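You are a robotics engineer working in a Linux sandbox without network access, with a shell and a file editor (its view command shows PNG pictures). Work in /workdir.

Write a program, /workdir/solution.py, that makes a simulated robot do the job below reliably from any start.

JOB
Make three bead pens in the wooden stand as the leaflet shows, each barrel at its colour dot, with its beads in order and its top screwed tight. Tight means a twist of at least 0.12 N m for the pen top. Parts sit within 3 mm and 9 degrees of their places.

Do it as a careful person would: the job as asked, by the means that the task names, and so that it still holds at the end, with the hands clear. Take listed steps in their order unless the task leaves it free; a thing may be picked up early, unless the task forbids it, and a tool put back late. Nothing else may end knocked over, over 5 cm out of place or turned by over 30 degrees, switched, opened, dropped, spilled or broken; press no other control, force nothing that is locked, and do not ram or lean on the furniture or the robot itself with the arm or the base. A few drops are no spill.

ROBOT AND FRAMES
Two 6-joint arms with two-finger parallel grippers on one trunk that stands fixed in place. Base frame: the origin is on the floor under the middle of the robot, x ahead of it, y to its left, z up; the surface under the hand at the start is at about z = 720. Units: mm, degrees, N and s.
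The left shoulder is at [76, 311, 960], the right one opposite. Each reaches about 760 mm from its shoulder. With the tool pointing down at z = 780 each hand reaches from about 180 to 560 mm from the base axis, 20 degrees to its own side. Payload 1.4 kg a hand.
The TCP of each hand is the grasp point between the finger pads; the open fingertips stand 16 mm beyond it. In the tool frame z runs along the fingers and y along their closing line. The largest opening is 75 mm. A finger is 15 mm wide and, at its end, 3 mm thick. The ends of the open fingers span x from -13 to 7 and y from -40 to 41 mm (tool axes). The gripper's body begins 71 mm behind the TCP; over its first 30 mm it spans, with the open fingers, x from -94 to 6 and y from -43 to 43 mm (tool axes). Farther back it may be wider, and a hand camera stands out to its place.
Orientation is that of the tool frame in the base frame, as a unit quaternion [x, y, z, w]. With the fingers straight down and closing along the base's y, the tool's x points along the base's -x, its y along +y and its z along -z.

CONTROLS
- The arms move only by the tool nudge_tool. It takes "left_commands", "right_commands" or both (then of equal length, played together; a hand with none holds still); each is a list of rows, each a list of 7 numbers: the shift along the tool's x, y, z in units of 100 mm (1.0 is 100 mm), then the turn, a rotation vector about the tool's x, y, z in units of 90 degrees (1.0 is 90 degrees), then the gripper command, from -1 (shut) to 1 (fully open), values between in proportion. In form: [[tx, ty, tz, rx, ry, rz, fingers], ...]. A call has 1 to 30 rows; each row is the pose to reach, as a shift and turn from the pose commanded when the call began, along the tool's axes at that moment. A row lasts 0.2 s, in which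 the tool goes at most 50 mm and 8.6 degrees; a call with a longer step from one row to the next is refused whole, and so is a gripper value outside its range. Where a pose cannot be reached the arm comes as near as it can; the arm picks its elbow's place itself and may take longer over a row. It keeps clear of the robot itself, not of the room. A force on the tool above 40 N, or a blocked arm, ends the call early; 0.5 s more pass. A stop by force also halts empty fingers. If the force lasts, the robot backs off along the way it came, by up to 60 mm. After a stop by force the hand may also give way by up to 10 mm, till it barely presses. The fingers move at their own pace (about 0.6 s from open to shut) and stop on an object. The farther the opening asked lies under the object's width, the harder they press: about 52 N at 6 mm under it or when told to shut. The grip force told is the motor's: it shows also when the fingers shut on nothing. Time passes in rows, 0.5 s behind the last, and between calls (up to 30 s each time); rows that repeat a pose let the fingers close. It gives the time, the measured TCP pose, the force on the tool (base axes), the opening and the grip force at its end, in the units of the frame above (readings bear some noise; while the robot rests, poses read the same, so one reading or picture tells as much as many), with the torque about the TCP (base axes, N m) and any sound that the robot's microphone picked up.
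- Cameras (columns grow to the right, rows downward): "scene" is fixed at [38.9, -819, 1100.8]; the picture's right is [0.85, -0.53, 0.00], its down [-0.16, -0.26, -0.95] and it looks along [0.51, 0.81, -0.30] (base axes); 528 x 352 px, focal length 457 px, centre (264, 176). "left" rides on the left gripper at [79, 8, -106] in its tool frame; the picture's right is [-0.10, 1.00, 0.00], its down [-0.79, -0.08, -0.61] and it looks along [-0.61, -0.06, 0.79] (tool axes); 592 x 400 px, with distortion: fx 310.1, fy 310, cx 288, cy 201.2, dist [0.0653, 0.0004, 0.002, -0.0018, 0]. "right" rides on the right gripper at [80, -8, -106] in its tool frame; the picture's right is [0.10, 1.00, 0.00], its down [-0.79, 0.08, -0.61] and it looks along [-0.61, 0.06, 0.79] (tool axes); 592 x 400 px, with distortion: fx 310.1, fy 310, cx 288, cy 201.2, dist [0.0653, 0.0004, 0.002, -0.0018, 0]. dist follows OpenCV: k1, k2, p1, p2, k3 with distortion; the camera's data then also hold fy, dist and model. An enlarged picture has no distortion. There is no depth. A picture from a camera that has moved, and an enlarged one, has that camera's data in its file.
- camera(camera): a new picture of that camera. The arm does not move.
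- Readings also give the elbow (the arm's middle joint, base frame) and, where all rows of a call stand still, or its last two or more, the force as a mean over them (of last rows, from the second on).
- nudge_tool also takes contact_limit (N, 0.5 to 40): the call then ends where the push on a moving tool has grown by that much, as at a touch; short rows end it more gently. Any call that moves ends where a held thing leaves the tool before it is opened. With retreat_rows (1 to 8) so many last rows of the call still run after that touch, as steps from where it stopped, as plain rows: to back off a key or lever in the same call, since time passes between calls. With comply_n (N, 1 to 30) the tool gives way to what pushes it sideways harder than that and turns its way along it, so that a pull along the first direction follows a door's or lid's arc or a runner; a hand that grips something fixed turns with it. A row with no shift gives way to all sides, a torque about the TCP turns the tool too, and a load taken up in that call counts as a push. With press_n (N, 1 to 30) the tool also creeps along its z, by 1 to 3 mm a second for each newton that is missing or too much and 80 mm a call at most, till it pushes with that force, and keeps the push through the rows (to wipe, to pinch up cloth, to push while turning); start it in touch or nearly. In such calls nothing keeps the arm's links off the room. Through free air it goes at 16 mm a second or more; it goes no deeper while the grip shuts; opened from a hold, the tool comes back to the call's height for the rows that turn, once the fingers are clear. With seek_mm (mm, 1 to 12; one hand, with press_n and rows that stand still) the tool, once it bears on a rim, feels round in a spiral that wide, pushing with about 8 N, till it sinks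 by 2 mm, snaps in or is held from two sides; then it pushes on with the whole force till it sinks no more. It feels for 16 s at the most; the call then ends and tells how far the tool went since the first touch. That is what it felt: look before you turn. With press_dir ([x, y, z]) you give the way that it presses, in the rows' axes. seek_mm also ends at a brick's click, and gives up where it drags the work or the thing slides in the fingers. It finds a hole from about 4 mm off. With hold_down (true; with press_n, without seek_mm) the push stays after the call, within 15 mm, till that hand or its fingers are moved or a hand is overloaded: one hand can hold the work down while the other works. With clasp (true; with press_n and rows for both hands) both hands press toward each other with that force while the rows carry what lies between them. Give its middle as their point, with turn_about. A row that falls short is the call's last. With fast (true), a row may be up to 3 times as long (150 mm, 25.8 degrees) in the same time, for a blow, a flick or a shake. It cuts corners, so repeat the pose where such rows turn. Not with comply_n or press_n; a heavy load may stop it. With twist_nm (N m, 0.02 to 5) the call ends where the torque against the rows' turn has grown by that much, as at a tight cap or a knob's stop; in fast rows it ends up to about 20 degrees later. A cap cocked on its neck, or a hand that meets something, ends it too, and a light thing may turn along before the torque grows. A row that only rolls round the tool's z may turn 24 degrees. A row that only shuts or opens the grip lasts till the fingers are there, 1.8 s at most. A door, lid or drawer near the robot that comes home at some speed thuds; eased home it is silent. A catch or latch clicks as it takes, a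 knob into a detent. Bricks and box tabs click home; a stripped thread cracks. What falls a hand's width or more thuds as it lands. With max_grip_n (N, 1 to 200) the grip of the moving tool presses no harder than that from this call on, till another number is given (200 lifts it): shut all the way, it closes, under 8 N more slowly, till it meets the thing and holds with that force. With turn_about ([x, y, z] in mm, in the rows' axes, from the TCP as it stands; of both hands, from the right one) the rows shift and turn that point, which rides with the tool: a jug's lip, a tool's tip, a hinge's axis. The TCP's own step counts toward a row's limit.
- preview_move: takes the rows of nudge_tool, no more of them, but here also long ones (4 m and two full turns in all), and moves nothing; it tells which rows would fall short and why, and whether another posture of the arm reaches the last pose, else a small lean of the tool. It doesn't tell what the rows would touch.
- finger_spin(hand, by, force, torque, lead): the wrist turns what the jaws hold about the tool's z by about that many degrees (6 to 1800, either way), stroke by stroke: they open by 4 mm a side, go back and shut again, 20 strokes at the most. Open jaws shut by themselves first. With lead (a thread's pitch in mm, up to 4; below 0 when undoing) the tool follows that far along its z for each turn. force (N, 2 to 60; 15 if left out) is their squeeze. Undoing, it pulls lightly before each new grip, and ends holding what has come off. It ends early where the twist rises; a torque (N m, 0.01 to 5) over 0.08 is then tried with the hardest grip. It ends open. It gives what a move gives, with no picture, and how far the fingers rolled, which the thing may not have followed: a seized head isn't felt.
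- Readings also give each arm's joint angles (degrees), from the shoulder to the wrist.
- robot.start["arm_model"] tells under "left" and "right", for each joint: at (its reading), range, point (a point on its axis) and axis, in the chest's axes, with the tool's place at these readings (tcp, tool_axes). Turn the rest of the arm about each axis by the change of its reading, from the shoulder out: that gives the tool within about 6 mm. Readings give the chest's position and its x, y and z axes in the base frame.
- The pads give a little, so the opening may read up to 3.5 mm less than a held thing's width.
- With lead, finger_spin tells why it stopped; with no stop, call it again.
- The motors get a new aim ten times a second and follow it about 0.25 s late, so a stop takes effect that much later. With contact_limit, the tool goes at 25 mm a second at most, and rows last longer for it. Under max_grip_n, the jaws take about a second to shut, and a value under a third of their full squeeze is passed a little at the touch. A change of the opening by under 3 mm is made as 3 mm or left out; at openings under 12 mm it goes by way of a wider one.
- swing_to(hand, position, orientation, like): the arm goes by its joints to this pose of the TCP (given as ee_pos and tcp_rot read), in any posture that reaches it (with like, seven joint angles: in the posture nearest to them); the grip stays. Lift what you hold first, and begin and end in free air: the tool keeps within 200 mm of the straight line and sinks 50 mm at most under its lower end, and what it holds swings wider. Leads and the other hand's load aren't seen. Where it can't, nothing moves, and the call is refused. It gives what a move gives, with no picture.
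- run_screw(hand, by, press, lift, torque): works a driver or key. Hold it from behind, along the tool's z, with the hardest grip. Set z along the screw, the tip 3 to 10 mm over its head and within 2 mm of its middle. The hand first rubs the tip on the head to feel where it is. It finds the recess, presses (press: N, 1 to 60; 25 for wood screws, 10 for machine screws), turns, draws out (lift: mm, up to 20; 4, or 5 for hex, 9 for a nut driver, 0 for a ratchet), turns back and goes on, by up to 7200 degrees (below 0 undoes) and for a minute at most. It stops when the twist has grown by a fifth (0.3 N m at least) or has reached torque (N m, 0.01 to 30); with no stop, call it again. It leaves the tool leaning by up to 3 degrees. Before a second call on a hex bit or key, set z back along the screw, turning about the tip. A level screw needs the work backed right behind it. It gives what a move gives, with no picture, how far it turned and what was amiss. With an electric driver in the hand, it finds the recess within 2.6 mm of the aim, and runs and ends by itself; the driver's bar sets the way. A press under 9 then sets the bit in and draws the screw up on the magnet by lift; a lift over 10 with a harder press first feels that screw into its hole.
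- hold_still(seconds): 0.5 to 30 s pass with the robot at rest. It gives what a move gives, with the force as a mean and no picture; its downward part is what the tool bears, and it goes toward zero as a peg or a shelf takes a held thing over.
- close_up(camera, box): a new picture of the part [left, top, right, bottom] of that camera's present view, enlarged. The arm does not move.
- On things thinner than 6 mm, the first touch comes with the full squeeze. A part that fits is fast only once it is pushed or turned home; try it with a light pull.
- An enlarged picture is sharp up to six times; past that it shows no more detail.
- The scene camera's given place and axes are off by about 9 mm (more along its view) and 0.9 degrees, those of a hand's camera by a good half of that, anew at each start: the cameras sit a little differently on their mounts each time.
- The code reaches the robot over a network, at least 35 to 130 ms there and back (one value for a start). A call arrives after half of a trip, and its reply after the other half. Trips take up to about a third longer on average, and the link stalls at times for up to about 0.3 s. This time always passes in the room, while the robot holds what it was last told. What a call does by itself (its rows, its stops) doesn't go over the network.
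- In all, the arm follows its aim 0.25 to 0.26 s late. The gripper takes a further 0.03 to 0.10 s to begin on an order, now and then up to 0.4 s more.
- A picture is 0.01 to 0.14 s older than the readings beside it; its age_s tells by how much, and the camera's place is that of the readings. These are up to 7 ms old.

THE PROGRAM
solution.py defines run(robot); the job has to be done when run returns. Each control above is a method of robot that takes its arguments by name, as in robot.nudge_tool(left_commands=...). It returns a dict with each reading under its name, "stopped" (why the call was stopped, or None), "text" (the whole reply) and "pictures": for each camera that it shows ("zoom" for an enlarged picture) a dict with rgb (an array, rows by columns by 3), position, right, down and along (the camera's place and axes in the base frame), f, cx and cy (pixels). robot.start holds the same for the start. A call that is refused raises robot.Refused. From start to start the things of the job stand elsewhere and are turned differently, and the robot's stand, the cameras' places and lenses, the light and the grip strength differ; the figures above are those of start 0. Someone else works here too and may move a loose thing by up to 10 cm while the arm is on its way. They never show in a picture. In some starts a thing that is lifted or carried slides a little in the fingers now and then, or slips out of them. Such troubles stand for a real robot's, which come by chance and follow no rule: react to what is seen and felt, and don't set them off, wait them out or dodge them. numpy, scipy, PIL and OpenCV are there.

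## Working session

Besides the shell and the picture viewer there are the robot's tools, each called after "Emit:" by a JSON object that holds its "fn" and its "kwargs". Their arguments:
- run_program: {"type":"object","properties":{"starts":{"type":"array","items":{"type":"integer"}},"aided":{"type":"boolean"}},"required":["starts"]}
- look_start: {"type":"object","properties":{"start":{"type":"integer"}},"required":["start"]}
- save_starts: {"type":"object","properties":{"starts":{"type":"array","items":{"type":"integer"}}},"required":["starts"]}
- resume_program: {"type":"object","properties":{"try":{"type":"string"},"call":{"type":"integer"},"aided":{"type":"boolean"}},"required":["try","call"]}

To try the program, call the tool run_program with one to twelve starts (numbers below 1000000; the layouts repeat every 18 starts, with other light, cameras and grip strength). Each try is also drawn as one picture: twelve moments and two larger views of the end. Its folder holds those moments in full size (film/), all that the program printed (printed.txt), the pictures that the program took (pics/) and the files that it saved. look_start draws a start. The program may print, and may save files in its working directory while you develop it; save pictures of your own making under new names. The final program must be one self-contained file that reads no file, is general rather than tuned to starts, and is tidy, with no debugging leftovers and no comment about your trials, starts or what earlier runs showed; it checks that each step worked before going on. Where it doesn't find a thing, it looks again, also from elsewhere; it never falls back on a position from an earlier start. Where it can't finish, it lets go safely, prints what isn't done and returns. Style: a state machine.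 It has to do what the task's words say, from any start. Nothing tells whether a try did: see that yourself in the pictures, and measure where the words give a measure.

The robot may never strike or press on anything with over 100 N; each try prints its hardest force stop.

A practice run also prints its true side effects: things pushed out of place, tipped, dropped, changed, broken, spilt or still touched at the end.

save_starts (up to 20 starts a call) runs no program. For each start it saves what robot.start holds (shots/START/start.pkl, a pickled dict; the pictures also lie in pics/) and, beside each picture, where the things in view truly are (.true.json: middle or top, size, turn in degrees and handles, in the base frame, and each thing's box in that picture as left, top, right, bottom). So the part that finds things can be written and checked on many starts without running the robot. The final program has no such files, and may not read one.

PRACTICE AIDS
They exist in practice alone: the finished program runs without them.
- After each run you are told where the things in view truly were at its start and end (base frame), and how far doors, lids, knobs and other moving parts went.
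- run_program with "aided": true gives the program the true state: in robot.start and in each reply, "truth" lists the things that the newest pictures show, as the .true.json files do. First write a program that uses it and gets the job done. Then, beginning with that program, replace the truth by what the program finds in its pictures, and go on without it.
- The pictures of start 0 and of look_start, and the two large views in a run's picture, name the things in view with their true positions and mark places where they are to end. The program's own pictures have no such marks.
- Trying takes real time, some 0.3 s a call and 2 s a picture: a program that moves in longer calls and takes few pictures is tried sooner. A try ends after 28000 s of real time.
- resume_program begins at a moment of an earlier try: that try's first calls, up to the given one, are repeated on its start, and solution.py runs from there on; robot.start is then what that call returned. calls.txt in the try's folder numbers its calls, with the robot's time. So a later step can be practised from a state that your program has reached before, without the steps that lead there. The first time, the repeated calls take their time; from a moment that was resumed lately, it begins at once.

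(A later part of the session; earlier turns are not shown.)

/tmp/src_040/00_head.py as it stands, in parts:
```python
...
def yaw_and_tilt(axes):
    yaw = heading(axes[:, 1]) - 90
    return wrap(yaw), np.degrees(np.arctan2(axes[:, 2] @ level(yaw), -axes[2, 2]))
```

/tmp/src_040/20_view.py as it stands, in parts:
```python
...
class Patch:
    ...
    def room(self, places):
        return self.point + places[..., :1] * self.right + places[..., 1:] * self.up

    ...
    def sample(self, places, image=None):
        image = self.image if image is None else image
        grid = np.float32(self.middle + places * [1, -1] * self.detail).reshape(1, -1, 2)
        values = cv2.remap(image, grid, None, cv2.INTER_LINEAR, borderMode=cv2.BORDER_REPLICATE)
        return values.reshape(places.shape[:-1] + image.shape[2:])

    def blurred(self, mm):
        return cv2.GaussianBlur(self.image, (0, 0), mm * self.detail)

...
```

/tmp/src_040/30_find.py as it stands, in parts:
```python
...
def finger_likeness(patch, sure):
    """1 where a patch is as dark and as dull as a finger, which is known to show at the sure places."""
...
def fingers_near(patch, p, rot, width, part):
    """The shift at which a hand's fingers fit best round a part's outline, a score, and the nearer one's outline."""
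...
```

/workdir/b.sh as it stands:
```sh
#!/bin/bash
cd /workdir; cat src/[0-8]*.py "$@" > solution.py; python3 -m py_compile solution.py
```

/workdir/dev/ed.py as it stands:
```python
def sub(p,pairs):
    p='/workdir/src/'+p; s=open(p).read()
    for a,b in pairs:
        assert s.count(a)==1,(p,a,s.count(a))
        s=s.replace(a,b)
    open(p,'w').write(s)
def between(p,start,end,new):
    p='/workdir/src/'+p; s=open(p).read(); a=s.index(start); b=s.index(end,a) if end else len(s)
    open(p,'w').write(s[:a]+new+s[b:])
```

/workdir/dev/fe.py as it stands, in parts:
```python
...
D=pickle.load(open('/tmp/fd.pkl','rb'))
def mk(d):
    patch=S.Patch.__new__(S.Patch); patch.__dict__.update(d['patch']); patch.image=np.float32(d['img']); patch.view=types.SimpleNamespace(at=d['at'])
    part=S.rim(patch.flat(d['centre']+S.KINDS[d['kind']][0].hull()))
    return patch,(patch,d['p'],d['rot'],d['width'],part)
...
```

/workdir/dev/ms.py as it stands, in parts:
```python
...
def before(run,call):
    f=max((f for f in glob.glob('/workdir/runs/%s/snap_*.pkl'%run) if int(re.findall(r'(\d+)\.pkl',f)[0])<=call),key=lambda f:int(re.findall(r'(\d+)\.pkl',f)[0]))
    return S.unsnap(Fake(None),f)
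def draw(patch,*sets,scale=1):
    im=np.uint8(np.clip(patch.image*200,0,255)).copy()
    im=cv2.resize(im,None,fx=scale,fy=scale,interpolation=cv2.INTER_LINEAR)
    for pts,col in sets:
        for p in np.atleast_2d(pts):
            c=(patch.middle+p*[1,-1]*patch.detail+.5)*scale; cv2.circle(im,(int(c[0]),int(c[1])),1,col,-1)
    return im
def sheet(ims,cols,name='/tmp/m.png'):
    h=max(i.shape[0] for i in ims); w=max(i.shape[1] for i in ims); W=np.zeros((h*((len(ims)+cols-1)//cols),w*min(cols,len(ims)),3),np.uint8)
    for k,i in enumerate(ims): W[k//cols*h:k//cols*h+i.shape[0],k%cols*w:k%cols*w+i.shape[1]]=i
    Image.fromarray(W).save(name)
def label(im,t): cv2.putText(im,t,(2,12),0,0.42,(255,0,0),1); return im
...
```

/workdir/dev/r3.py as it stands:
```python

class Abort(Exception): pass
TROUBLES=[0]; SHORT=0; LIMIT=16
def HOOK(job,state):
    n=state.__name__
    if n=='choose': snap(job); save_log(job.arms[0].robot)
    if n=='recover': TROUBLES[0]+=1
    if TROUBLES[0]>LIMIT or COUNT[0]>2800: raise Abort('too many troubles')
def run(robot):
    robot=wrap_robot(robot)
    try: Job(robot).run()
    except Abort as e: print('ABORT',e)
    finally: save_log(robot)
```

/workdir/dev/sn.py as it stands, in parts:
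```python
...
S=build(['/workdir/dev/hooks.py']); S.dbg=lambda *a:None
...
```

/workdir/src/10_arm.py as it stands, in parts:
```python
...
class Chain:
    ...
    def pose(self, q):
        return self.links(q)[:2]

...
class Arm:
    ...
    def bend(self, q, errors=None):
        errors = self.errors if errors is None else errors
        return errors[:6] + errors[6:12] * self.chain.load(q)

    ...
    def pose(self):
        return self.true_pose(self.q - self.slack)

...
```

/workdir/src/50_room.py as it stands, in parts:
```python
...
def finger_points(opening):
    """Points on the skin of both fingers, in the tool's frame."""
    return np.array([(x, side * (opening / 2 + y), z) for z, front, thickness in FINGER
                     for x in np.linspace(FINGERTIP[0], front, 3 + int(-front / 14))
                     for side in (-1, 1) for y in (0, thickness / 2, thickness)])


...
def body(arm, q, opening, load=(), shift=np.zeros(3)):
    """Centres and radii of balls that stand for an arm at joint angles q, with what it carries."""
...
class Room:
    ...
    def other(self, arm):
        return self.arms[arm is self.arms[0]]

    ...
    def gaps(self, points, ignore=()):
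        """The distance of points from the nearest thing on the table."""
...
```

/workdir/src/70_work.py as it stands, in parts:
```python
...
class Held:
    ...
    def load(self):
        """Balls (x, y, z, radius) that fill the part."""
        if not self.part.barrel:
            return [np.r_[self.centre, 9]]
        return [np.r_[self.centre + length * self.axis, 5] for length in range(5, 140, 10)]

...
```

```bash
cd /workdir/dev; cat sn.py | head -30; cat > fg.py <<'E'
from fe import *
R0=pickle.load(open('/tmp/fr0.pkl','rb'))
def variant(h0,hw,t0,tw):
    def f(patch,sure):
        image=patch.blurred(0.25)
        red,green,blue=np.moveaxis(image,-1,0)
        hue=(green-(red+blue)/2)/(green+0.1); warmth=(red-blue)/(green+0.1)
        tint=np.ptp(image,axis=-1)/(image.max(-1)+0.1)
        return np.clip([(h0-hue)/hw,(t0-warmth)/tw,(0.75-green)/0.25,(0.55-tint)/0.15],0,1).prod(0)
    return f
s0=np.array([r[0] for r in R0]); sh0=np.array([r[1] for r in R0])
print('old',np.percentile(s0,[0,1,2,5,10,25,50]).round(2),(s0<0.4).sum())
for par in [(0.07,0.06,0.42,0.15),(0.06,0.05,0.42,0.15),(0.08,0.06,0.5,0.2),(0.05,0.05,0.42,0.15)]:
    S.finger_likeness=variant(*par)
    R=[S.fingers_near(*mk(d)[1]) for d in D]
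    s=np.array([r[1] for r in R]); sh=np.array([r[0] for r in R]); dd=np.linalg.norm(sh-sh0,axis=1)
    print(par,np.percentile(s,[0,1,2,5,10,25,50]).round(2),(s<0.4).sum(),'moved',np.percentile(dd,[50,90,97,99]).round(2),[(D[k]['run'],D[k]['n'],round(s0[k],2),round(s[k],2),round(dd[k],1)) for k in np.flatnonzero((dd>1.2)&(s0>0.4))][:12],flush=True)
E
python3 fg.py
```

```text
import sys,time,re; sys.path.insert(0,'/workdir/dev')
from data import *
S=build(['/workdir/dev/hooks.py']); S.dbg=lambda *a:None
np.set_printoptions(precision=1,suppress=True,linewidth=200)
def snapshot(run,k=-1):
    f=sorted(glob.glob('/workdir/runs/%s/snap_*.pkl'%run),key=lambda f:int(re.findall(r'(\d+)\.pkl',f)[0]))[k]
    return S.unsnap(Fake(None),f)
old [0.3 0.4 0.4 0.6 0.7 0.8 0.8] 13
(0.07, 0.06, 0.42, 0.15) [0.4 0.6 0.6 0.7 0.7 0.8 0.8] 1 moved [0.2 0.6 1.  4.8] [('102', 508, np.float32(0.8), np.float32(0.79), np.float64(1.3)), ('102', 949, np.float32(0.69), np.float32(0.8), np.float64(6.0)), ('106', 573, np.float32(0.6), np.float32(0.72), np.float64(1.5)), ('116', 947, np.float32(0.44), np.float32(0.74), np.float64(8.6)), ('116', 987, np.float32(0.42), np.float32(0.77), np.float64(8.1)), ('119', 582, np.float32(0.4), np.float32(0.7), np.float64(8.6)), ('123', 361, np.float32(0.76), np.float32(0.71), np.float64(1.5)), ('123', 870, np.float32(0.66), np.float32(0.61), np.float64(1.7))]
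(0.06, 0.05, 0.42, 0.15) [0.4 0.6 0.7 0.7 0.7 0.8 0.8] 1 moved [0.2 0.6 1.  4.8] [('102', 508, np.float32(0.8), np.float32(0.8), np.float64(1.2)), ('102', 949, np.float32(0.69), np.float32(0.82), np.float64(6.0)), ('106', 573, np.float32(0.6), np.float32(0.74), np.float64(1.5)), ('116', 947, np.float32(0.44), np.float32(0.75), np.float64(8.6)), ('116', 987, np.float32(0.42), np.float32(0.78), np.float64(8.1)), ('119', 582, np.float32(0.4), np.float32(0.72), np.float64(8.6)), ('123', 361, np.float32(0.76), np.float32(0.74), np.float64(1.5)), ('123', 870, np.float32(0.66), np.float32(0.64), np.float64(1.7))]
(0.08, 0.06, 0.5, 0.2) [0.3 0.5 0.6 0.6 0.7 0.7 0.8] 1 moved [0.2 0.7 1.  4.9] [('102', 508, np.float32(0.8), np.float32(0.78), np.float64(1.3)), ('102', 949, np.float32(0.69), np.float32(0.77), np.float64(6.1)), ('106', 573, np.float32(0.6), np.float32(0.66), np.float64(1.5)), ('113', 709, np.float32(0.77), np.float32(0.71), np.float64(1.2)), ('116', 735, np.float32(0.55), np.float32(0.73), np.float64(1.3)), ('116', 856, np.float32(0.42), np.float32(0.75), np.float64(1.3)), ('116', 947, np.float32(0.44), np.float32(0.71), np.float64(8.6)), ('116', 987, np.float32(0.42), np.float32(0.74), np.float64(8.1)), ('119', 582, np.float32(0.4), np.float32(0.67), np.float64(8.6)), ('123', 361, np.float32(0.76), np.float32(0.66), np.float64(1.5)), ('123', 870, np.float32(0.66), np.float32(0.55), np.float64(1.7))]
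(0.05, 0.05, 0.42, 0.15) [0.4 0.6 0.7 0.7 0.8 0.8 0.8] 0 moved [0.2 0.6 1.  4.6] [('100', 997, np.float32(0.73), np.float32(0.85), np.float64(1.3)), ('102', 949, np.float32(0.69), np.float32(0.84), np.float64(6.0)), ('116', 947, np.float32(0.44), np.float32(0.74), np.float64(8.2)), ('116', 987, np.float32(0.42), np.float32(0.8), np.float64(8.0)), ('119', 582, np.float32(0.4), np.float32(0.74), np.float64(8.6)), ('123', 361, np.float32(0.76), np.float32(0.77), np.float64(1.5)), ('123', 870, np.float32(0.66), np.float32(0.67), np.float64(1.7)), ('123', 910, np.float32(0.66), np.float32(0.41), np.float64(1.3))]
```

```bash
cd /workdir/dev; cat > fh.py <<'E'
from fe import *
R0=pickle.load(open('/tmp/fr0.pkl','rb'))
def f(patch,sure=None):
    image=patch.blurred(0.25)
    red,green,blue=np.moveaxis(image,-1,0)
    hue=(green-(red+blue)/2)/(green+0.1); warmth=(red-blue)/(green+0.1)
    tint=np.ptp(image,axis=-1)/(image.max(-1)+0.1)
    return np.clip([(0.06-hue)/0.05,(0.42-warmth)/0.15,(0.75-green)/0.25,(0.55-tint)/0.15],0,1).prod(0)
S.finger_likeness=f
R=[S.fingers_near(*mk(d)[1]) for d in D]
s=np.array([r[1] for r in R]); dd=np.array([np.linalg.norm(r[0]-o[1]) for r,o in zip(R,R0)])
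ks=list(np.argsort(s)[:5])+[k for k in np.argsort(-dd) if R0[k][0]>0.4][:7]
ims=[]
for k in ks:
    d=D[k]; patch,args=mk(d); like=f(patch); patch.image=patch.image**0.6
    ims+=[label(draw(patch,(R0[k][2],(0,0,255)),(R[k][2],(255,0,0))),'%s %d %.2f %.2f'%(d['run'],d['n'],R0[k][0],s[k])),np.uint8(np.dstack([like]*3)*255)]
sheet(ims,6)
E
python3 fh.py
```

```text
(no output)
```

View /tmp/m.png

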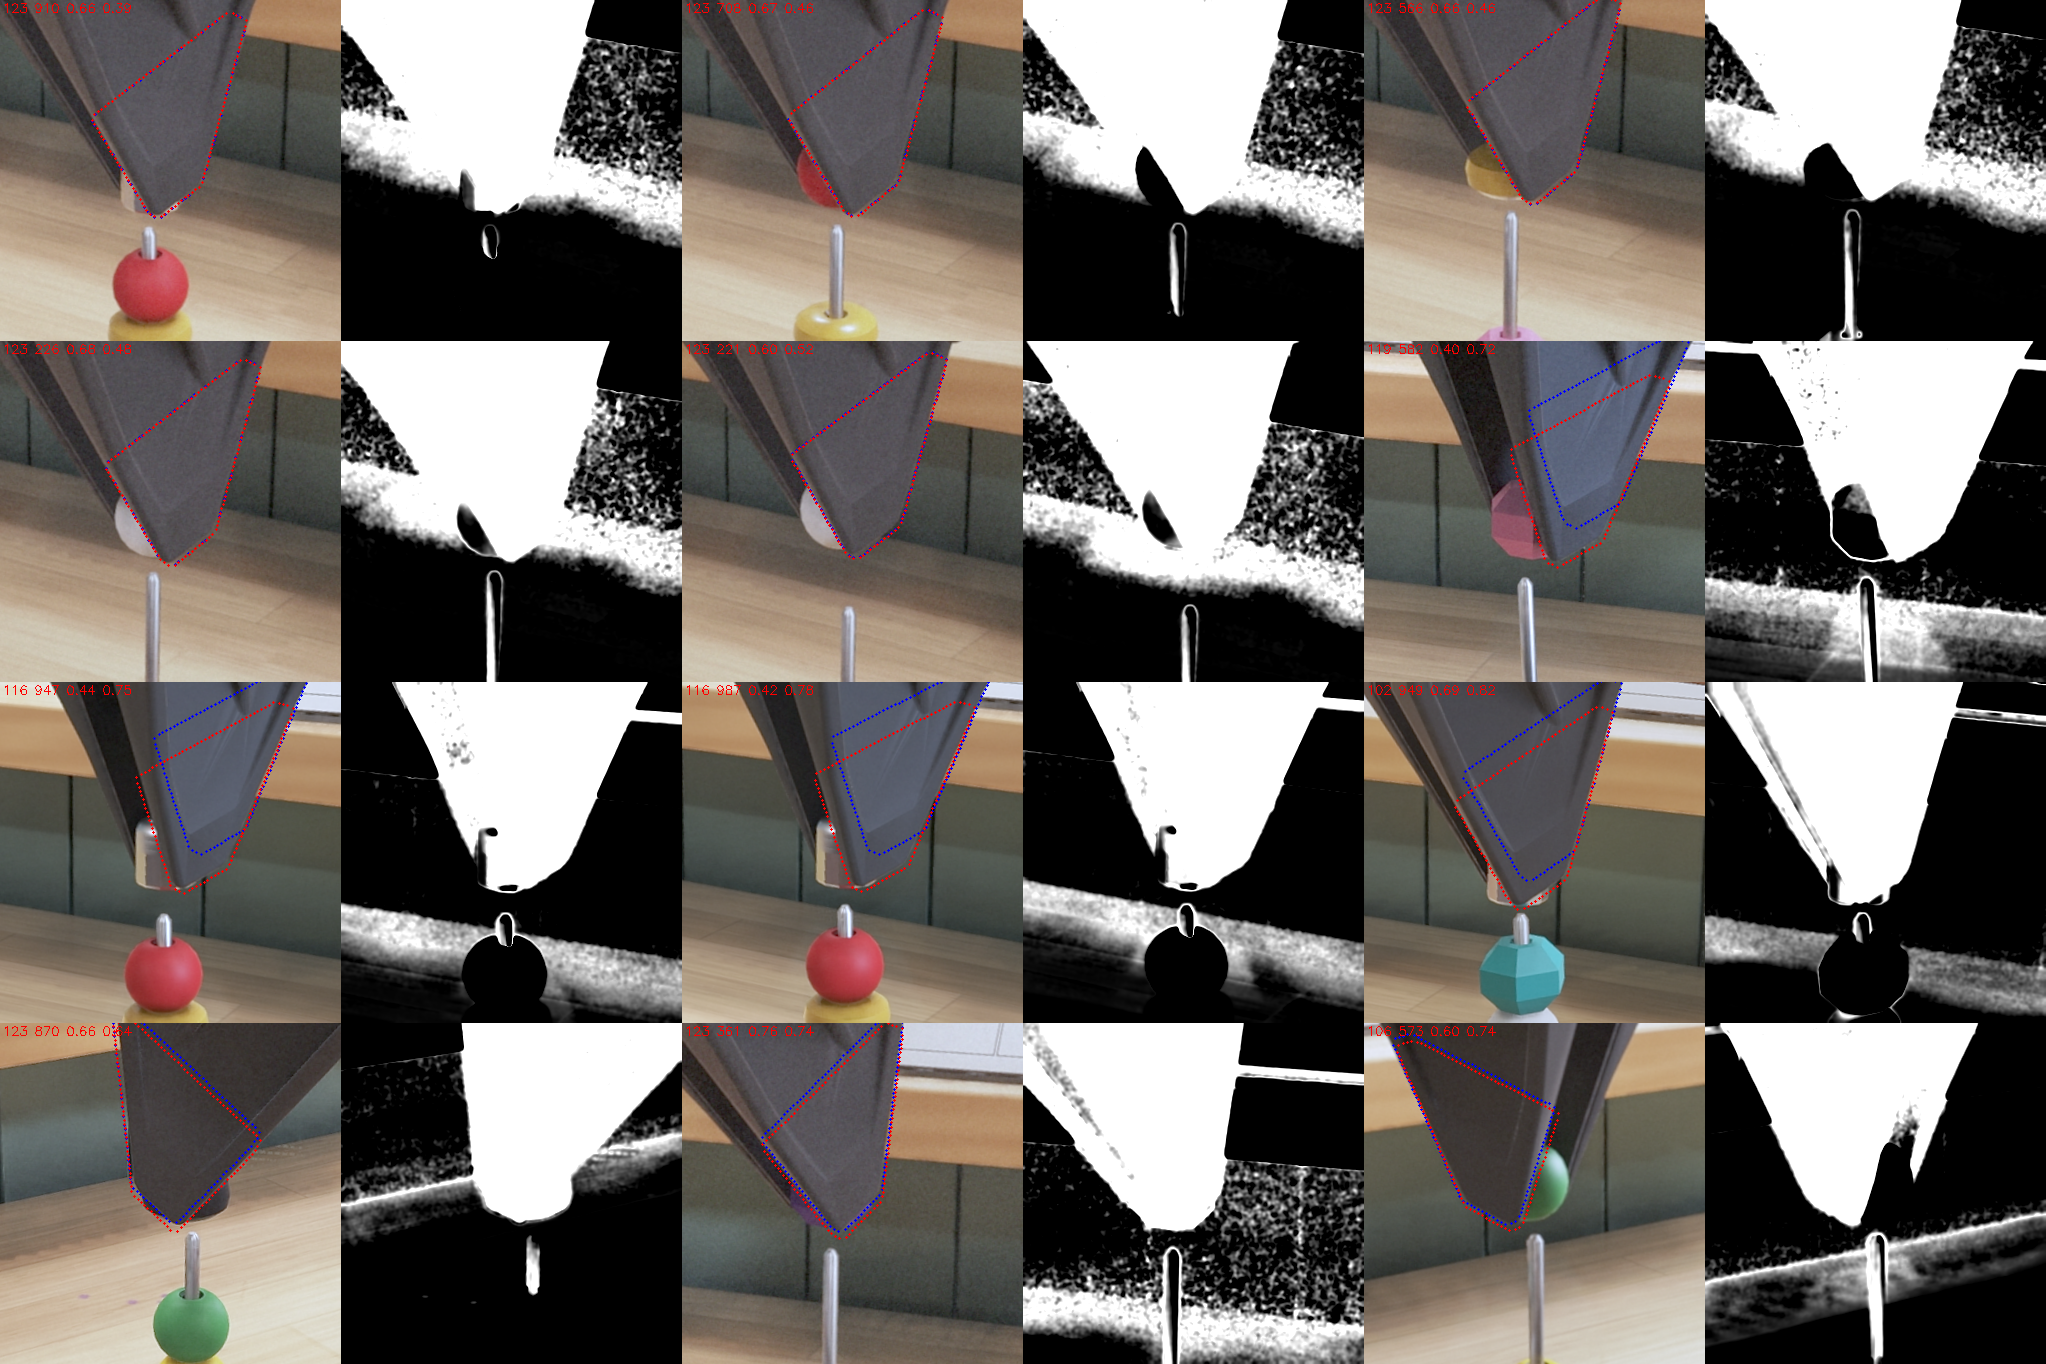

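```bash
cd /workdir/dev; cat > fg.py <<'E'
from fe import *
R0=pickle.load(open('/tmp/fr0.pkl','rb'))
def variant(h0,hw,y0,yw):
    def f(patch,sure):
        image=patch.blurred(0.25)
        red,green,blue=np.moveaxis(image,-1,0)
        leafy,sandy=(green-(red+blue)/2)/(green+0.1),(green-blue)/(green+0.1)
        sandy=sandy-np.clip(np.median(patch.sample(sure,sandy)),0,0.08)
        tint=np.ptp(image,axis=-1)/(image.max(-1)+0.1)
        return np.clip([(h0-leafy)/hw,(y0-sandy)/yw,(0.75-green)/0.25,(0.5-tint)/0.15],0,1).prod(0)
    return f
s0=np.array([r[0] for r in R0]); sh0=np.array([r[1] for r in R0])
for par in [(0.06,0.05,0.09,0.07),(0.06,0.05,0.12,0.08),(0.05,0.05,0.14,0.1)]:
    S.finger_likeness=variant(*par)
    R=[S.fingers_near(*mk(d)[1]) for d in D]
    s=np.array([r[1] for r in R]); sh=np.array([r[0] for r in R]); dd=np.linalg.norm(sh-sh0,axis=1)
    print(par,['%.2f'%x for x in np.percentile(s,[0,1,2,5,10,25,50])],(s<0.4).sum(),'moved',np.percentile(dd,[50,90,97,99]).round(2),' '.join('%s/%d %.2f>%.2f %.1f;'%(D[k]['run'],D[k]['n'],s0[k],s[k],dd[k]) for k in np.flatnonzero((dd>1.2)&(s0>0.4))),flush=True)
E
python3 fg.py
```

```text
(0.06, 0.05, 0.09, 0.07) ['0.62', '0.67', '0.69', '0.71', '0.74', '0.77', '0.82'] 0 moved [0.  0.4 0.8 1.5] 116/947 0.44>0.71 8.1; 116/987 0.42>0.77 8.0; 119/582 0.40>0.76 8.5;
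(0.06, 0.05, 0.12, 0.08) ['0.59', '0.65', '0.71', '0.74', '0.76', '0.80', '0.83'] 0 moved [0.1 0.4 0.8 4.8] 102/949 0.69>0.75 5.9; 106/573 0.60>0.75 1.5; 116/947 0.44>0.72 8.5; 116/987 0.42>0.78 8.0; 119/582 0.40>0.76 8.6; 123/870 0.66>0.64 1.6;
(0.05, 0.05, 0.14, 0.1) ['0.59', '0.69', '0.72', '0.75', '0.77', '0.80', '0.84'] 0 moved [0.1 0.4 0.8 4.7] 102/949 0.69>0.77 5.9; 116/947 0.44>0.73 8.1; 116/987 0.42>0.79 8.0; 119/582 0.40>0.76 8.5;
```

```bash
cd /workdir; for r in 109 113 116 117 122 123 124; do echo == $r; grep -n -B9 "does not go on" runs/041_start$r/dbg.txt | cut -d- -f2- | cut -c1-170 | grep -v "bead below\|  rod " | tail -16; done
```

```text
== 109
 529   held own 0.68 fingers 0.87 [ 0.8 -1.2] arc 3.22 [ 0.1 -0.5] depth 0.4
 529   measure [-0.3 -0.7 -1.5] hold [ 0.2 -0.1  0.6] tip [ 0.5  3.1 -2.8] rel [ 1.  -0.9  5.5] res [-0.2]
 532  sunk False [-2.9  2.5  3.6]
 534   held own 0.65 fingers 0.88 [0.6 0.2] arc 2.95 [ 0.1 -0.2] depth 0.2
 534   measure [ 0.1 -0.5  0. ] hold [ 0.3 -0.1  0.5] tip [ 2.7  1.4 -2.8] rel [ 0.2 -0.1  0.3] res []
274: 534 TROUBLE the white part does not go on the teal pen
-
 562   held own 0.67 fingers 0.86 [ 0.5 -2.1] arc 3.26 [ 0.1 -0.3] depth 0.2
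 562   measure [-0.6 -0.5 -2.2] hold [ 0.4 -0.1  0.5] tip [ 2.5  3.5 -3.3] rel [ 1.  -0.7  5. ] res [-0.1]
 565  sunk False [-2.2  1.3  3.1]
 567   held own 0.63 fingers 0.89 [0.4 0.3] arc 3.17 [ 0.2 -0.4] depth 0.4
 567   measure [ 0.1 -0.3  0.1] hold [0.2 0.  0.6] tip [ 5.   1.4 -3.3] rel [ 0.8 -0.1  0.5] res []
302: 567 TROUBLE the white part does not go on the teal pen
== 113
 854   measure [-0.2 -2.   1.5] hold [-1.   0.3  1. ] tip [-0.5  5.  -2.9] rel [0.4 1.1 5.6] res [0.6]
 857  sunk False [-2.9 -3.   3.7]
 859   held own 0.57 fingers 0.87 [1.8 3.1] arc 2.90 [-1.  -0.7] depth 1.2
 859   measure [ 0.4 -1.8  3. ] hold [-0.9  0.2  0.9] tip [-0.5  4.7 -2.1] rel [-1.2  2.7 -0.8] res [0.2]
494: 859 TROUBLE the top part does not go on the purple pen
== 116
 431   held own 0.67 fingers 0.81 [-0.6  0.3] arc 3.05 [ 0.6 -0.4] depth 0.8
 431   measure [-0.1  0.5  0.2] hold [ 0.4 -0.1  1.2] tip [ 2.   0.3 -2.5] rel [ 1.  -1.3  5.9] res [0.]
 434  sunk False [-2.6  2.4  4.3]
 436   held own 0.66 fingers 0.71 [-0.3  1.5] arc 2.99 [ 0.4 -0.2] depth 0.4
 436   measure [0.4 0.3 1.4] hold [ 0.3 -0.3  0.7] tip [ 4.2 -1.6 -2.5] rel [-0.3 -0.2  0.2] res []
228: 436 TROUBLE the yellow part does not go on the purple pen
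-
 454   held own 0.67 fingers 0.80 [-0.2 -0.6] arc 2.85 [ 0.4 -0.4] depth 0.6
 454   measure [-0.3  0.2 -0.7] hold [ 0.1 -0.2  0.8] tip [ 5.5 -2.1 -3.1] rel [ 1.1 -0.1  4.8] res [0.3]
 457  sunk False [-2.1  0.4  5. ]
 459   held own 0.66 fingers 0.69 [-0.1  1.2] arc 2.78 [ 0.5 -0.3] depth 0.6
 459   measure [0.3 0.1 1.2] hold [0.1 0.1 0.8] tip [ 8.4 -3.5 -3.1] rel [0.5 0.3 0.2] res []
251: 459 TROUBLE the yellow part does not go on the purple pen
== 117
 456   held own 0.69 fingers 0.88 [-0.5  1.3] arc 2.25 [-0.1 -0.7] depth 0.4
 456   measure [-0.3  0.9  0.8] hold [-0.3 -0.1  0.3] tip [ 5.2 -2.1 -1.3] rel [ 0.8 -1.   5. ] res []
 459  sunk False [-5.1  3.2  3.3]
 461   held own 0.71 fingers 0.86 [-0.1  2. ] arc 2.25 [ 0.  -0.7] depth 0.5
 461   measure [0.1 0.6 1.6] hold [-0.5  0.1  0.3] tip [ 7.3 -3.5 -1.3] rel [ 2.4 -1.4 -1.2] res []
204: 461 TROUBLE the gold part does not go on the teal pen
-
 593   measure [0.2 0.2 0.9] hold [ 0.5  0.4 -0.5] tip [ 0.1  1.6 -1.8] rel [ 0.7 -0.1  4.7] res []
 596  sunk False [-4.   1.1  3.7]
 598   held own 0.45 fingers 0.79 [-0.1  2.5] arc 2.08 [0.2 0.9] depth -0.6
 598   measure [1.  0.2 2.9] hold [ 0.4  0.2 -0.5] tip [-2.1  2.3 -1.8] rel [ 0.4  0.3 -4.7] res [-2.4]
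296: 598 TROUBLE the gold part does not go on the pink pen
== 122
 223   held own 0.75 fingers 0.81 [-3.3  1.2] arc 2.63 [-0.1 -0.7] depth 0.3
 223   measure [-1.1  3.5  0.7] hold [ 0.1 -0.1  0.5] tip [ 1.2 -0.5 -2. ] rel [ 1.1 -0.7  5.2] res [0.]
 226  sunk False [-3.3  2.4  3. ]
 228   held own 0.72 fingers 0.80 [-2.8  1.2] arc 2.72 [-0.1 -0.2] depth -0.0
 228   measure [-0.8  2.9  0.9] hold [ 0.3 -0.   0.2] tip [ 3.9 -2.7 -2. ] rel [ 1.  -0.4 -0.4] res []
71: 228 TROUBLE the white part does not go on the pink pen
-
 246   held own 0.74 fingers 0.80 [-3.2  0.4] arc 2.69 [-0.2 -0.3] depth -0.0
 246   measure [-1.2  3.3  0. ] hold [ 0.3 -0.1  0.2] tip [ 5.3 -1.1 -2.8] rel [ 0.4 -0.6  4.3] res []
 249  sunk False [-3.2  1.5  3.4]
 251   held own 0.70 fingers 0.79 [-2.7  1.2] arc 2.76 [-0.3 -0.1] depth -0.2
 251   measure [-0.7  2.8  0.9] hold [ 0.4 -0.2  0. ] tip [ 8.5 -3.3 -2.8] rel [-0.  -0.4  0.4] res []
89: 251 TROUBLE the white part does not go on the pink pen
== 123
 338   held own 0.71 fingers 0.81 [-6.6  2. ] arc 1.60 [ 1.8 -0.8] depth 2.0
 338   measure [-1.9  6.2  1.4] hold [-1.3  0.   1.5] tip [-1.9  3.4 -0.6] rel [ 0.4 -0.7  5.5] res [-0.1]
 341  sunk False [-2.3  1.   2.4]
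 343   held own 0.71 fingers 0.78 [-6.   3.1] arc 1.27 [ 1.8 -0.6] depth 1.9
 343   measure [-1.3  5.9  2.8] hold [-1.3 -0.1  1.4] tip [ 0.1  2.  -0.6] rel [-0.9 -0.4 -0.5] res []
133: 343 TROUBLE the purple part does not go on the purple pen
== 124
 487   held own 0.60 fingers 0.54 [-1.3  1.9] arc 2.28 [ 0.3 -1.2] depth 0.2
 487   measure [0.7 0.6 0.7] hold [0.1 0.  0.3] tip [ 1.   1.1 -3.2] rel [1.1 0.6 5.1] res [0.1]
 490  sunk False [-1.8 -0.7  5.5]
 492   held own 0.57 fingers 0.52 [-1.3  3. ] arc 2.36 [0.1 0.1] depth -0.1
 492   measure [1.5 0.6 2.9] hold [0.3 0.1 0. ] tip [ 2.  -0.7 -3.2] rel [7.4 4.2 0.1] res [-2.4]
255: 492 TROUBLE the yellow part does not go on the purple pen
-
 516   held own 0.61 fingers 0.55 [-0.4  0.5] arc 2.70 [ 0.  -0.4] depth 0.2
 516   measure [0.2 0.2 0.1] hold [0.2 0.  0.3] tip [ 4.9  2.1 -3.9] rel [1.5 0.8 4.7] res [-0.]
 519  sunk False [-4.  -0.1  4.9]
 521   held own 0.58 fingers 0.49 [-0.4  2.8] arc 2.41 [ 0.2 -0.1] depth -0.1
 521   measure [ 0.9 -0.1  2.6] hold [ 0.3 -0.   0. ] tip [ 9.6  3.2 -4.1] rel [1.7 0.6 0.8] res []
283: 521 TROUBLE the yellow part does not go on the purple pen
```

```bash
cd /workdir/dev; python3 - <<'E'
from ed import *
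between('30_find.py','def finger_likeness','def fingers_near','''def finger_likeness(patch, sure):
    """1 where a patch is as dark and as dull as a finger, which is known to show at the sure places."""
    image = patch.blurred(0.25)
    red, green, blue = np.moveaxis(image, -1, 0)
    leafy, sandy = (green - (red + blue) / 2) / (green + 0.1), (green - blue) / (green + 0.1)
    sandy = sandy - np.clip(np.median(patch.sample(sure, sandy)), 0, 0.08)
    tint = np.ptp(image, axis=-1) / (image.max(-1) + 0.1)
    return np.clip([(0.055 - leafy) / 0.05, (0.13 - sandy) / 0.09, (0.5 - tint) / 0.15, (0.75 - green) / 0.25],
                   0, 1).prod(0)


''')
E
cd ..; for r in 110 111 123 124; do echo == $r; grep -B4 "no room to turn" runs/041_start$r/dbg.txt | cut -c1-260; done; cat dev/calls.py; cat dev/t3.py
```

```text
== 110
1063 stroke [ 0.4  0.7 -0.1] [ 0.4 -1.9 -1.6] 78 M 0.04 w 20.0 [-5.1 -4.1 -1.2] 90.00 11.85 ['the left forearm leant on something, up to 13 N']
1067 stroke [ 0.  -0.7  0.7] [-1.6 -0.7  0.2] 78 M 0.07 w 11.3 [-4.8 -5.4 -0.2] 90.00 11.85 []
1071 stroke [ 0.7  0.6 -1.5] [-0.7 -0.1 -1.7] 78 M 0.21 w 11.0 [-3.2 -4.   0.4] 90.00 11.85 []
1075 stroke [1.  0.2 0.7] [-0.7 -0.1  0.5] 78 M 0.18 w 11.0 [-3.5 -4.8 -0.8] 90.00 11.85 []
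1081 TROUBLE the right hand has no room to turn
== 111
2137   top 0.73 [ 1.2 -1.7]
2141   top 0.71 [-0.2 -2.7]
2145   top 0.76 [-1.  -2.8]
2145   centre [-2.8 -0.2 -0.2] [np.float64(0.2), np.float64(-0.5), np.float64(-0.1), np.float64(0.2), np.float64(0.2), np.float64(0.4)]
2153 TROUBLE the right hand has no room to turn
== 123
1344   top 0.44 [-1.2 -4.8]
1348   top 0.77 [ 3.  -1.7]
1348   centre [-4.9  0.6 -0.3] [np.float64(-0.1), np.float64(0.3), np.float64(-0.1), np.float64(-0.3)]
1356 stroke [1.  1.1 1.1] [-0.5 -2.1 -0.2] 80 M 0.06 w 21.2 [-6.3  2.5 -2.4] 0.00 -80.00 []
1370 TROUBLE the left hand has no room to turn
--
1690 stroke [-0.3 -0.5 -0.5] [-0.9  0.1  1. ] 29 M 0.12 w 11.1 [ 1.1 -0.5  4. ] 80.00 50.00 []
1694 stroke [ 1.4 -0.5 -0.3] [-1.   0.4  0.7] 29 M 0.08 w 11.1 [ 0.5 -0.1  5.3] 80.00 50.00 []
1698 stroke [-0.2 -0.2  0.6] [-0.9  1.4  1.8] 29 M 0.13 w 11.3 [-0.2 -0.9  4.5] 80.00 50.00 []
1714 stroke [ 0.4 -0.3 -3. ] [-0.6  0.6 -1.6] 29 M 0.11 w 11.1 [ 0.4 -0.1  5.5] 80.00 50.00 []
1728 TROUBLE the right hand has no room to turn
== 124
1721 stroke [-1.7 -0.  -1.3] [-0.2 -1.8 -1.1] 30 M 0.10 w 11.0 [-4.2  1.6 -2.6] -40.00 -70.00 []
1725 stroke [ 0.4  0.1 -0.5] [ 0.3 -3.1  1.6] 30 M 0.06 w 10.9 [-4.4  0.8 -3.1] -40.00 -70.00 []
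1733 stroke [0.7 0.  0.9] [-0.  -2.9  1.8] 30 M 0.09 w 10.9 [-2.9  0.9 -0.2] -40.00 -70.00 []
1745 stroke [-0.4  0.4 -0.4] [ 0.3 -2.2 -0.3] 30 M 0.06 w 11.0 [-2.5  1.   0.5] -40.00 -70.00 []
1759 TROUBLE the left hand has no room to turn
import sys,pickle,numpy as np
np.set_printoptions(precision=1,suppress=True,linewidth=200)
L=pickle.load(open('/workdir/runs/%s/log.pkl'%sys.argv[1],'rb'))
a,b=int(sys.argv[2]),int(sys.argv[3])
for c in L['calls']:
    if a<=c['n']<=b:
        print(c['n'],c.get('t'),c['name'][:5],c['rows'],c['stack'].replace('play<','')[:34],*([c['side'][0],c['p'],c['yt'],'aim',c['aimp']-c['p'],'F',c['force'],'w',c['w']] if 'p' in c else []),c.get('stopped') or '',[n[:110] for n in c.get("notes",[]) if "allow a turn" not in n] or '')
from ms import *
import time
for run,n,k in (('040_start93',974,0),('040_start93',974,1),('040_start93',974,2),('040_start101',1396,0),('040_start101',1396,1),('040_start101',1396,2),('040_start106',1640,2),('040_start92',1640,0),('040_start92',1640,1),('040_start92',1640,2)):
    j=before(run,n); pen=j.room.pens[k]
    for a in j.arms: a.q=a.joints_for(np.array([255,410*a.sign,960.]),S.attitude(20*a.sign,5))[0]; a.width=a.opening=30
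    t=time.time(); ch=S.stances(j.room,pen)
    print(run,pen.socket.at.round(),'%.1fs'%(time.time()-t),[(s.holder.side[0],int(s.yaw),int(s.tilt),int(s.first),int(s.last)) for s in ch[:4]])
```

```bash
cd /workdir; grep -h "leant\|rammed\|lean on\|forearm" runs/04[01]_*/dbg.txt | cut -c1-200 | head; python3 - <<'E'
import pickle,glob,collections
for f in sorted(glob.glob('/workdir/runs/04[01]_*/log.pkl')):
    L=pickle.load(open(f,'rb'))
    for c in L['calls']:
        for n in c.get('notes',[]):
            if 'leant' in n or 'touch' in n or 'struck' in n or 'hit' in n: print(f.split('/')[3],c['n'],c['stack'][:50],n[:100])
E
python3 dev/calls.py 041_start110 1056 1083 | cut -c1-250; grep "stance\|merit" runs/041_start110/dbg.txt
```

```text
1102 stroke [0.  0.7 0.1] [-0.4 -0.1 -0.1] 90 M 0.08 w 11.4 [-6.7  1.6 -0.4] 30.00 -60.00 ['the right forearm leant on something, up to 5 N']
1120 stroke [-0.8 -0.2  0.6] [-1.1  0.4 -0.1] 90 M 0.05 w 11.4 [-6.2  0.4 -0.1] 30.00 -60.00 ['the right forearm leant on something, up to 5 N']
1132 stroke [-0.6  0.3 -0.3] [-1.5  0.3 -0.4] 90 M 0.05 w 11.4 [-5.8  0.6  0.4] 30.00 -60.00 ['the right forearm leant on something, up to 5 N']
1138 stroke [ 0.7 -0.3  0.6] [-0.7 -0.9  0.2] 90 M 0.12 w 11.4 [-6.9  0.9  0.7] 30.00 -60.00 ['the right forearm leant on something, up to 4 N']
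1144 stroke [-0.8  0.2  0.2] [-1.8 -0.   0.3] 90 M 0.03 w 11.4 [-5.5  1.2  0.1] 30.00 -60.00 ['the right forearm leant on something, up to 6 N']
1150 stroke [ 0.7 -0.7 -0.4] [-1.  -1.  -0.8] 90 M 0.08 w 11.4 [-6.9  0.1 -0.8] 30.00 -60.00 ['the right forearm leant on something, up to 5 N']
1158 stroke [ 1.9 -0.5 -0.6] [-0.6 -1.5 -0.6] 90 M 0.13 w 11.0 [-6.5  1.  -0.1] 30.00 -60.00 ['the right forearm leant on something, up to 7 N']
1164 stroke [-0.7  1.3 -0.6] [-1.7  0.2 -0.7] 89 M 0.18 w 11.4 [-7.4  1.5 -0.3] 30.00 -60.00 ['the right forearm leant on something, up to 6 N']
1188 stroke [-0.2 -0.   0.8] [ 0.2 -3.5  0.9] 43 M 0.24 w 11.0 [-6.  -0.5  0. ] -15.00 -60.00 ['the right forearm leant on something, up to 7 N']
1793 stroke [1.8 0.5 1.2] [ 3.3 -1.4  2.6] 91 M -0.00 w 21.3 [-2.6 -1.7  0.4] 70.00 -20.00 ['the left forearm leant on something, up to 19 N']
040_start100 1050 play<follow<pivot<stroke<tighten the right forearm leant on something, up to 7 N
040_start100 1070 play<follow<pivot<stroke<tighten the right forearm leant on something, up to 7 N
040_start100 1082 play<follow<pivot<stroke<tighten the right forearm leant on something, up to 4 N
040_start100 1088 play<follow<pivot<stroke<tighten the right forearm leant on something, up to 4 N
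040_start100 1100 play<follow<pivot<stroke<tighten the right forearm leant on something, up to 6 N
040_start100 1102 play<follow<pivot<stroke<tighten the right forearm leant on something, up to 5 N
040_start100 1112 play<follow<pivot<stroke<tighten the right forearm leant on something, up to 5 N
040_start100 1118 play<follow<pivot<stroke<tighten the right forearm leant on something, up to 5 N
040_start100 1120 play<follow<pivot<stroke<tighten the right forearm leant on something, up to 5 N
040_start100 1130 play<follow<pivot<stroke<tighten the right forearm leant on something, up to 7 N
040_start100 1132 play<follow<pivot<stroke<tighten the right forearm leant on something, up to 5 N
040_start100 1138 play<follow<pivot<stroke<tighten the right forearm leant on something, up to 4 N
040_start100 1144 play<follow<pivot<stroke<tighten the right forearm leant on something, up to 6 N
040_start100 1148 play<follow<pivot<stroke<tighten the right forearm leant on something, up to 6 N
040_start100 1150 play<follow<pivot<stroke<tighten the right forearm leant on something, up to 5 N
040_start100 1154 play<follow<pivot<stroke<tighten the right forearm leant on something, up to 8 N
040_start100 1158 play<follow<pivot<stroke<tighten the right forearm leant on something, up to 7 N
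040_start100 1162 play<follow<pivot<stroke<tighten the right forearm leant on something, up to 14 N
040_start100 1164 play<follow<pivot<stroke<tighten the right forearm leant on something, up to 6 N
040_start100 1168 play<follow<pivot<stroke<tighten the right forearm leant on something, up to 5 N
040_start100 1186 play<follow<pivot<stroke<tighten the right forearm leant on something, up to 4 N
040_start100 1188 play<follow<pivot<stroke<tighten the right forearm leant on something, up to 7 N
040_start102 1793 play<follow<pivot<stroke<tighten the left forearm leant on something, up to 19 N
040_start92 1202 play<follow<travel<find_top<tighten the left forearm leant on something, up to 8 N
040_start92 1204 play<follow<pivot<find_top<tighten the left forearm leant on something, up to 5 N
040_start92 1216 play<follow<go<hover<tighten the left forearm leant on something, up to 5 N
040_start92 1253 play<follow<travel<find_top<tighten the left forearm leant on something, up to 8 N
040_start92 1267 play<follow<go<hover<tighten the left forearm leant on something, up to 6 N
041_start110 1029 play<follow<travel<find_top<tighten the left forearm leant on something, up to 9 N
041_start110 1055 play<follow<pivot<stroke<tighten the left forearm leant on something, up to 12 N
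041_start110 1059 play<follow<pivot<stroke<tighten the left forearm leant on something, up to 17 N
041_start110 1061 play<follow<pivot<stroke<tighten the left forearm leant on something, up to 4 N
041_start110 1063 play<follow<pivot<stroke<tighten the left forearm leant on something, up to 13 N
041_start110 1065 play<follow<pivot<stroke<tighten the left forearm leant on something, up to 5 N
041_start110 1073 play<follow<pivot<stroke<tighten the left forearm leant on something, up to 5 N
1056 None previ 17 allowed<follow<pivot<stroke  ['every row is in reach']
1057 1645.5 nudge 17 follow<pivot<stroke<tighten r [403.   27.5 883.8] [89.8 14.9] aim [ 2.   0.3 -5.8] F [-5.  -3.2 -0.8] w 20.0  
1058 None previ 16 allowed<follow<pivot<stroke  ['every row is in reach']
1059 1649.4 nudge 16 follow<pivot<stroke<tighten r [401.6  29.3 883.8] [12.  14.9] aim [-1.   3.  -5.1] F [-4.2 -5.3 -1.7] w 20.0  ['the left forearm leant on something, up to 17 N']
1060 None previ 17 allowed<follow<pivot<stroke  ['every row is in reach']
1061 1653.5 nudge 17 follow<pivot<stroke<tighten r [403.2  29.4 883.8] [90.  15.1] aim [ 1.7 -0.8 -6. ] F [-4.7 -3.7 -1.6] w 20.0  ['the left forearm leant on something, up to 4 N']
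1062 None previ 17 allowed<follow<pivot<stroke  ['every row is in reach']
1063 1657.7 nudge 17 follow<pivot<stroke<tighten r [400.9  28.7 881.9] [11.6 14.9] aim [-0.3  3.3 -3.5] F [-5.1 -4.1 -1.2] w 20.0  ['the left forearm leant on something, up to 13 N']
1064 None previ 17 allowed<follow<pivot<stroke  ['every row is in reach']
1065 1661.8 nudge 17 follow<pivot<stroke<tighten r [402.9  28.  884.6] [90.3 15. ] aim [ 2.   0.3 -6.2] F [-5.4 -3.6 -0.7] w 20.0  ['the left forearm leant on something, up to 5 N']
1066 None previ 16 allowed<follow<pivot<stroke  ['every row is in reach']
1067 1665.9 nudge 16 follow<pivot<stroke<tighten r [399.   29.8 883.8] [11.9 14.5] aim [ 2.1  2.5 -5.1] F [-4.8 -5.4 -0.2] w 11.3  
1068 None previ 17 allowed<follow<pivot<stroke  ['every row is in reach']
1069 1670.2 nudge 17 follow<pivot<stroke<tighten r [403.5  29.3 882.3] [89.8 15.1] aim [ 2.2 -0.4 -5. ] F [-5.8 -3.4 -1.1] w 21.4  
1070 None previ 17 allowed<follow<pivot<stroke  ['every row is in reach']
1071 1674.6 nudge 17 follow<pivot<stroke<tighten r [399.9  30.5 881.7] [12.1 14.5] aim [ 1.8  1.6 -3. ] F [-3.2 -4.   0.4] w 11.0  
1072 None previ 17 allowed<follow<pivot<stroke  ['every row is in reach']
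1073 1678.7 nudge 17 follow<pivot<stroke<tighten r [403.8  28.9 884.4] [89.9 14.9] aim [ 1.5 -0.5 -5.4] F [-4.9 -3.9 -0.6] w 21.2  ['the left forearm leant on something, up to 5 N']
1074 None previ 17 allowed<follow<pivot<stroke  ['every row is in reach']
1075 1683.0 nudge 17 follow<pivot<stroke<tighten r [399.8  30.4 883.8] [12.  14.8] aim [ 1.7  1.4 -4.8] F [-3.5 -4.8 -0.8] w 11.0  
1076 None previ 17 allowed<follow<pivot<stroke  ['right hand would fall short: row 7 (row 7: the arm would meet the other arm; short by 2.0 mm and 5.0 degrees; ']
1077 1685.6 nudge 8 follow<pivot<stroke<tighten r [399.3  31.  879.4] [30.6 14.6] aim [ 1.7 -0.3  8.5] F [4.1 5.9 1.3] w 20.9  
1078 None previ 6 allowed<trim<settle<stroke  ['every row is in reach']
1079 1687.5 nudge 6 trim<settle<stroke<tighten r [401.2  29.7 881.9] [28.7 15.1] aim [2.3 0.2 1.5] F [1.  0.1 0.6] w 20.9  
1080 None previ 6 allowed<trim<settle<stroke  ['every row is in reach']
1081 1689.4 nudge 6 trim<settle<stroke<tighten r [400.5  29.9 882.6] [27.7 15.1] aim [2.6 0.4 1.6] F [2.4 2.6 0.9] w 20.9  
1082 None previ 3 allowed<grip<leave_pen<leave  ['every row is in reach']
1083 1690.8 nudge 3 grip<leave_pen<leave<run r [400.5  29.9 882.6] [27.7 15.1] aim [2.6 0.3 1.6] F [2.8 2.3 1.4] w 20.9  
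1020 merit [ 1.1  1.3  1.6  1.7  2.   2.   2.2  2.4  2.4  2.8  3.3  3.4  7.6  8.2  8.3  9.5  9.9 10.7 11.5 12.5 12.6]
1020 stance left 20.00 15.00 90.00 0.00
1100 merit [ 1.1  1.3  1.6  1.7  2.   2.   2.2  2.4  2.4  2.8  3.3  3.4  7.6  7.9  8.3  9.5  9.9 10.7 11.5 12.5 12.6]
1100 stance left -80.00 35.00 110.00 20.00
1227 merit [ 0.3  0.3  0.3  0.4  0.4  0.6  0.8 10.9 11.2 12.9 13.5 13.6 14.  14.3 14.6]
1227 stance left -10.00 10.00 90.00 0.00
1392 merit [ 0.2  0.2  0.2  0.2  0.2  0.5  3.6  4.5  4.7  6.8 10.2 12.3 12.8 14.2 14.8 15.3 16. ]
1392 stance left -0.00 5.00 40.00 -50.00
```

```bash
cd /workdir; ./b.sh dev/hooks.py dev/r3.py; cd dev; cat > gp.py <<'E'
from ms import *
import sys
def arms(run,n):
    L=pickle.load(open('/workdir/runs/%s/log.pkl'%run,'rb')); j=before(run,n); out={}
    for a in j.arms:
        c=[c for c in L['calls'] if c['n']<=n and c.get('side')==a.side][-1]; a.q=c['q']; a.width=c['w']; out[a.side]=a
    return j,out,L
for run,n,side in (('041_start110',1029,'left'),('041_start110',1059,'left'),('041_start110',1067,'left'),('040_start100',1102,'right'),('040_start100',1050,'right'),('040_start100',1188,'right'),('040_start102',1793,'left'),('040_start92',1202,'left'),('040_start92',1216,'left')):
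    j,A,L=arms(run,n); h=A[side]; t=j.room.other(h)
    for name,f in (('read',lambda a:S.body(a,a.q,a.width)),('true',lambda a:S.body(a,a.q+a.bend(a.q),a.width,(),a.errors[12:15]))):
        (c1,r1),(c2,r2)=f(h),f(t); G=np.linalg.norm(c1[:,None]-c2,axis=-1)-r1[:,None]-r2
        i,k=np.unravel_index(G.argmin(),G.shape); nf=len(S.finger_points(10))
        print(run,n,name,'gap %.1f'%G.min(),'holder ball',i-len(r1),r1[i],c1[i],'turner ball',k-nf,k-len(r2),r2[k],c2[k],'forearm gap %.1f'%G[-13:].min(), 'room %.1f'%(j.room.gaps(c1[-13:])-r1[-13:]).min(), np.array(S.yaw_and_tilt(t.pose()[1])))
E
python3 gp.py
```

```text
041_start110 1029 read gap 23.1 holder ball -6 47.0 [227.7  24.8 980. ] turner ball 24 -21 8.0 [ 297.1   18.4 1015.3] forearm gap 23.1 room 82.1 [-0.2 15.8]
041_start110 1029 true gap 5.2 holder ball -6 47.0 [233.6  26.2 976.7] turner ball 24 -21 8.0 [ 283.9   27.5 1009.9] forearm gap 5.2 room 76.6 [-0.2 15.8]
041_start110 1059 read gap 6.8 holder ball -5 47.0 [237.3   9.1 954.4] turner ball 25 -20 8.0 [291.1   8.5 984.9] forearm gap 6.8 room 82.1 [12.2 15. ]
041_start110 1059 true gap -9.7 holder ball -5 47.0 [243.4  10.8 951. ] turner ball 25 -20 8.0 [278.1  17.  979.5] forearm gap -9.7 room 76.6 [12.2 15. ]
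041_start110 1067 read gap 5.6 holder ball -5 47.0 [237.3   9.1 954.4] turner ball 25 -20 8.0 [289.2   9.1 985.8] forearm gap 5.6 room 82.1 [12.1 14.6]
041_start110 1067 true gap -11.4 holder ball -6 47.0 [233.6  26.2 976.7] turner ball 25 -20 8.0 [276.1  17.6 980.3] forearm gap -11.4 room 76.6 [12.1 14.6]
040_start100 1102 read gap 24.6 holder ball -105 0.0 [462.2 173.8 915.1] turner ball -154 -199 0.0 [483.5 169.2 926.3] forearm gap 56.4 room 116.8 [-60.1  14.9]
040_start100 1102 true gap 11.2 holder ball -105 0.0 [491.3 142.8 892.6] turner ball -298 -343 0.0 [501.4 142.2 897.3] forearm gap 35.1 room 98.3 [-60.1  14.9]
040_start100 1050 read gap 22.9 holder ball -101 0.0 [465.1 197.2 917.1] turner ball -151 -196 0.0 [484.4 191.6 928. ] forearm gap 59.1 room 116.8 [30. 15.]
040_start100 1050 true gap 10.9 holder ball -102 0.0 [492.9 151.7 892.7] turner ball -295 -340 0.0 [501.9 155.5 897.6] forearm gap 37.6 room 98.3 [30. 15.]
040_start100 1188 read gap 25.5 holder ball -105 0.0 [462.2 173.8 915.1] turner ball -154 -199 0.0 [484.3 166.  925.1] forearm gap 53.7 room 116.8 [-59.2  15.8]
040_start100 1188 true gap 12.2 holder ball -105 0.0 [491.3 142.8 892.6] turner ball -298 -343 0.0 [502.2 138.9 896.4] forearm gap 31.7 room 98.3 [-59.2  15.8]
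040_start102 1793 read gap 16.8 holder ball -105 0.0 [476.7 -89.2 903.8] turner ball -268 -313 0.0 [491.3 -84.2 910.3] forearm gap 23.8 room 103.5 [-20.1  15.9]
040_start102 1793 true gap 7.8 holder ball -105 0.0 [477.9 -82.1 891.9] turner ball -328 -373 0.0 [485.1 -80.8 894.4] forearm gap 15.7 room 98.4 [-20.1  15.9]
040_start92 1202 read gap 24.4 holder ball -6 47.0 [227.5  23.1 978.8] turner ball 23 -22 8.0 [ 296.9   29.9 1016.7] forearm gap 24.4 room 80.9 [-10.1  15.3]
040_start92 1202 true gap 5.4 holder ball -7 47.0 [ 223.3   40.6 1001.6] turner ball 23 -22 8.0 [ 282.7   37.8 1012.2] forearm gap 5.4 room 77.0 [-10.1  15.3]
040_start92 1216 read gap 14.9 holder ball -6 47.0 [227.5  23.1 978.8] turner ball 23 -22 8.0 [296.8  29.4 985.4] forearm gap 14.9 room 80.9 [-8.  15.8]
040_start92 1216 true gap -3.8 holder ball -6 47.0 [233.   25.1 975.8] turner ball 23 -22 8.0 [282.6  37.1 981. ] forearm gap -3.8 room 77.0 [-8.  15.8]
```

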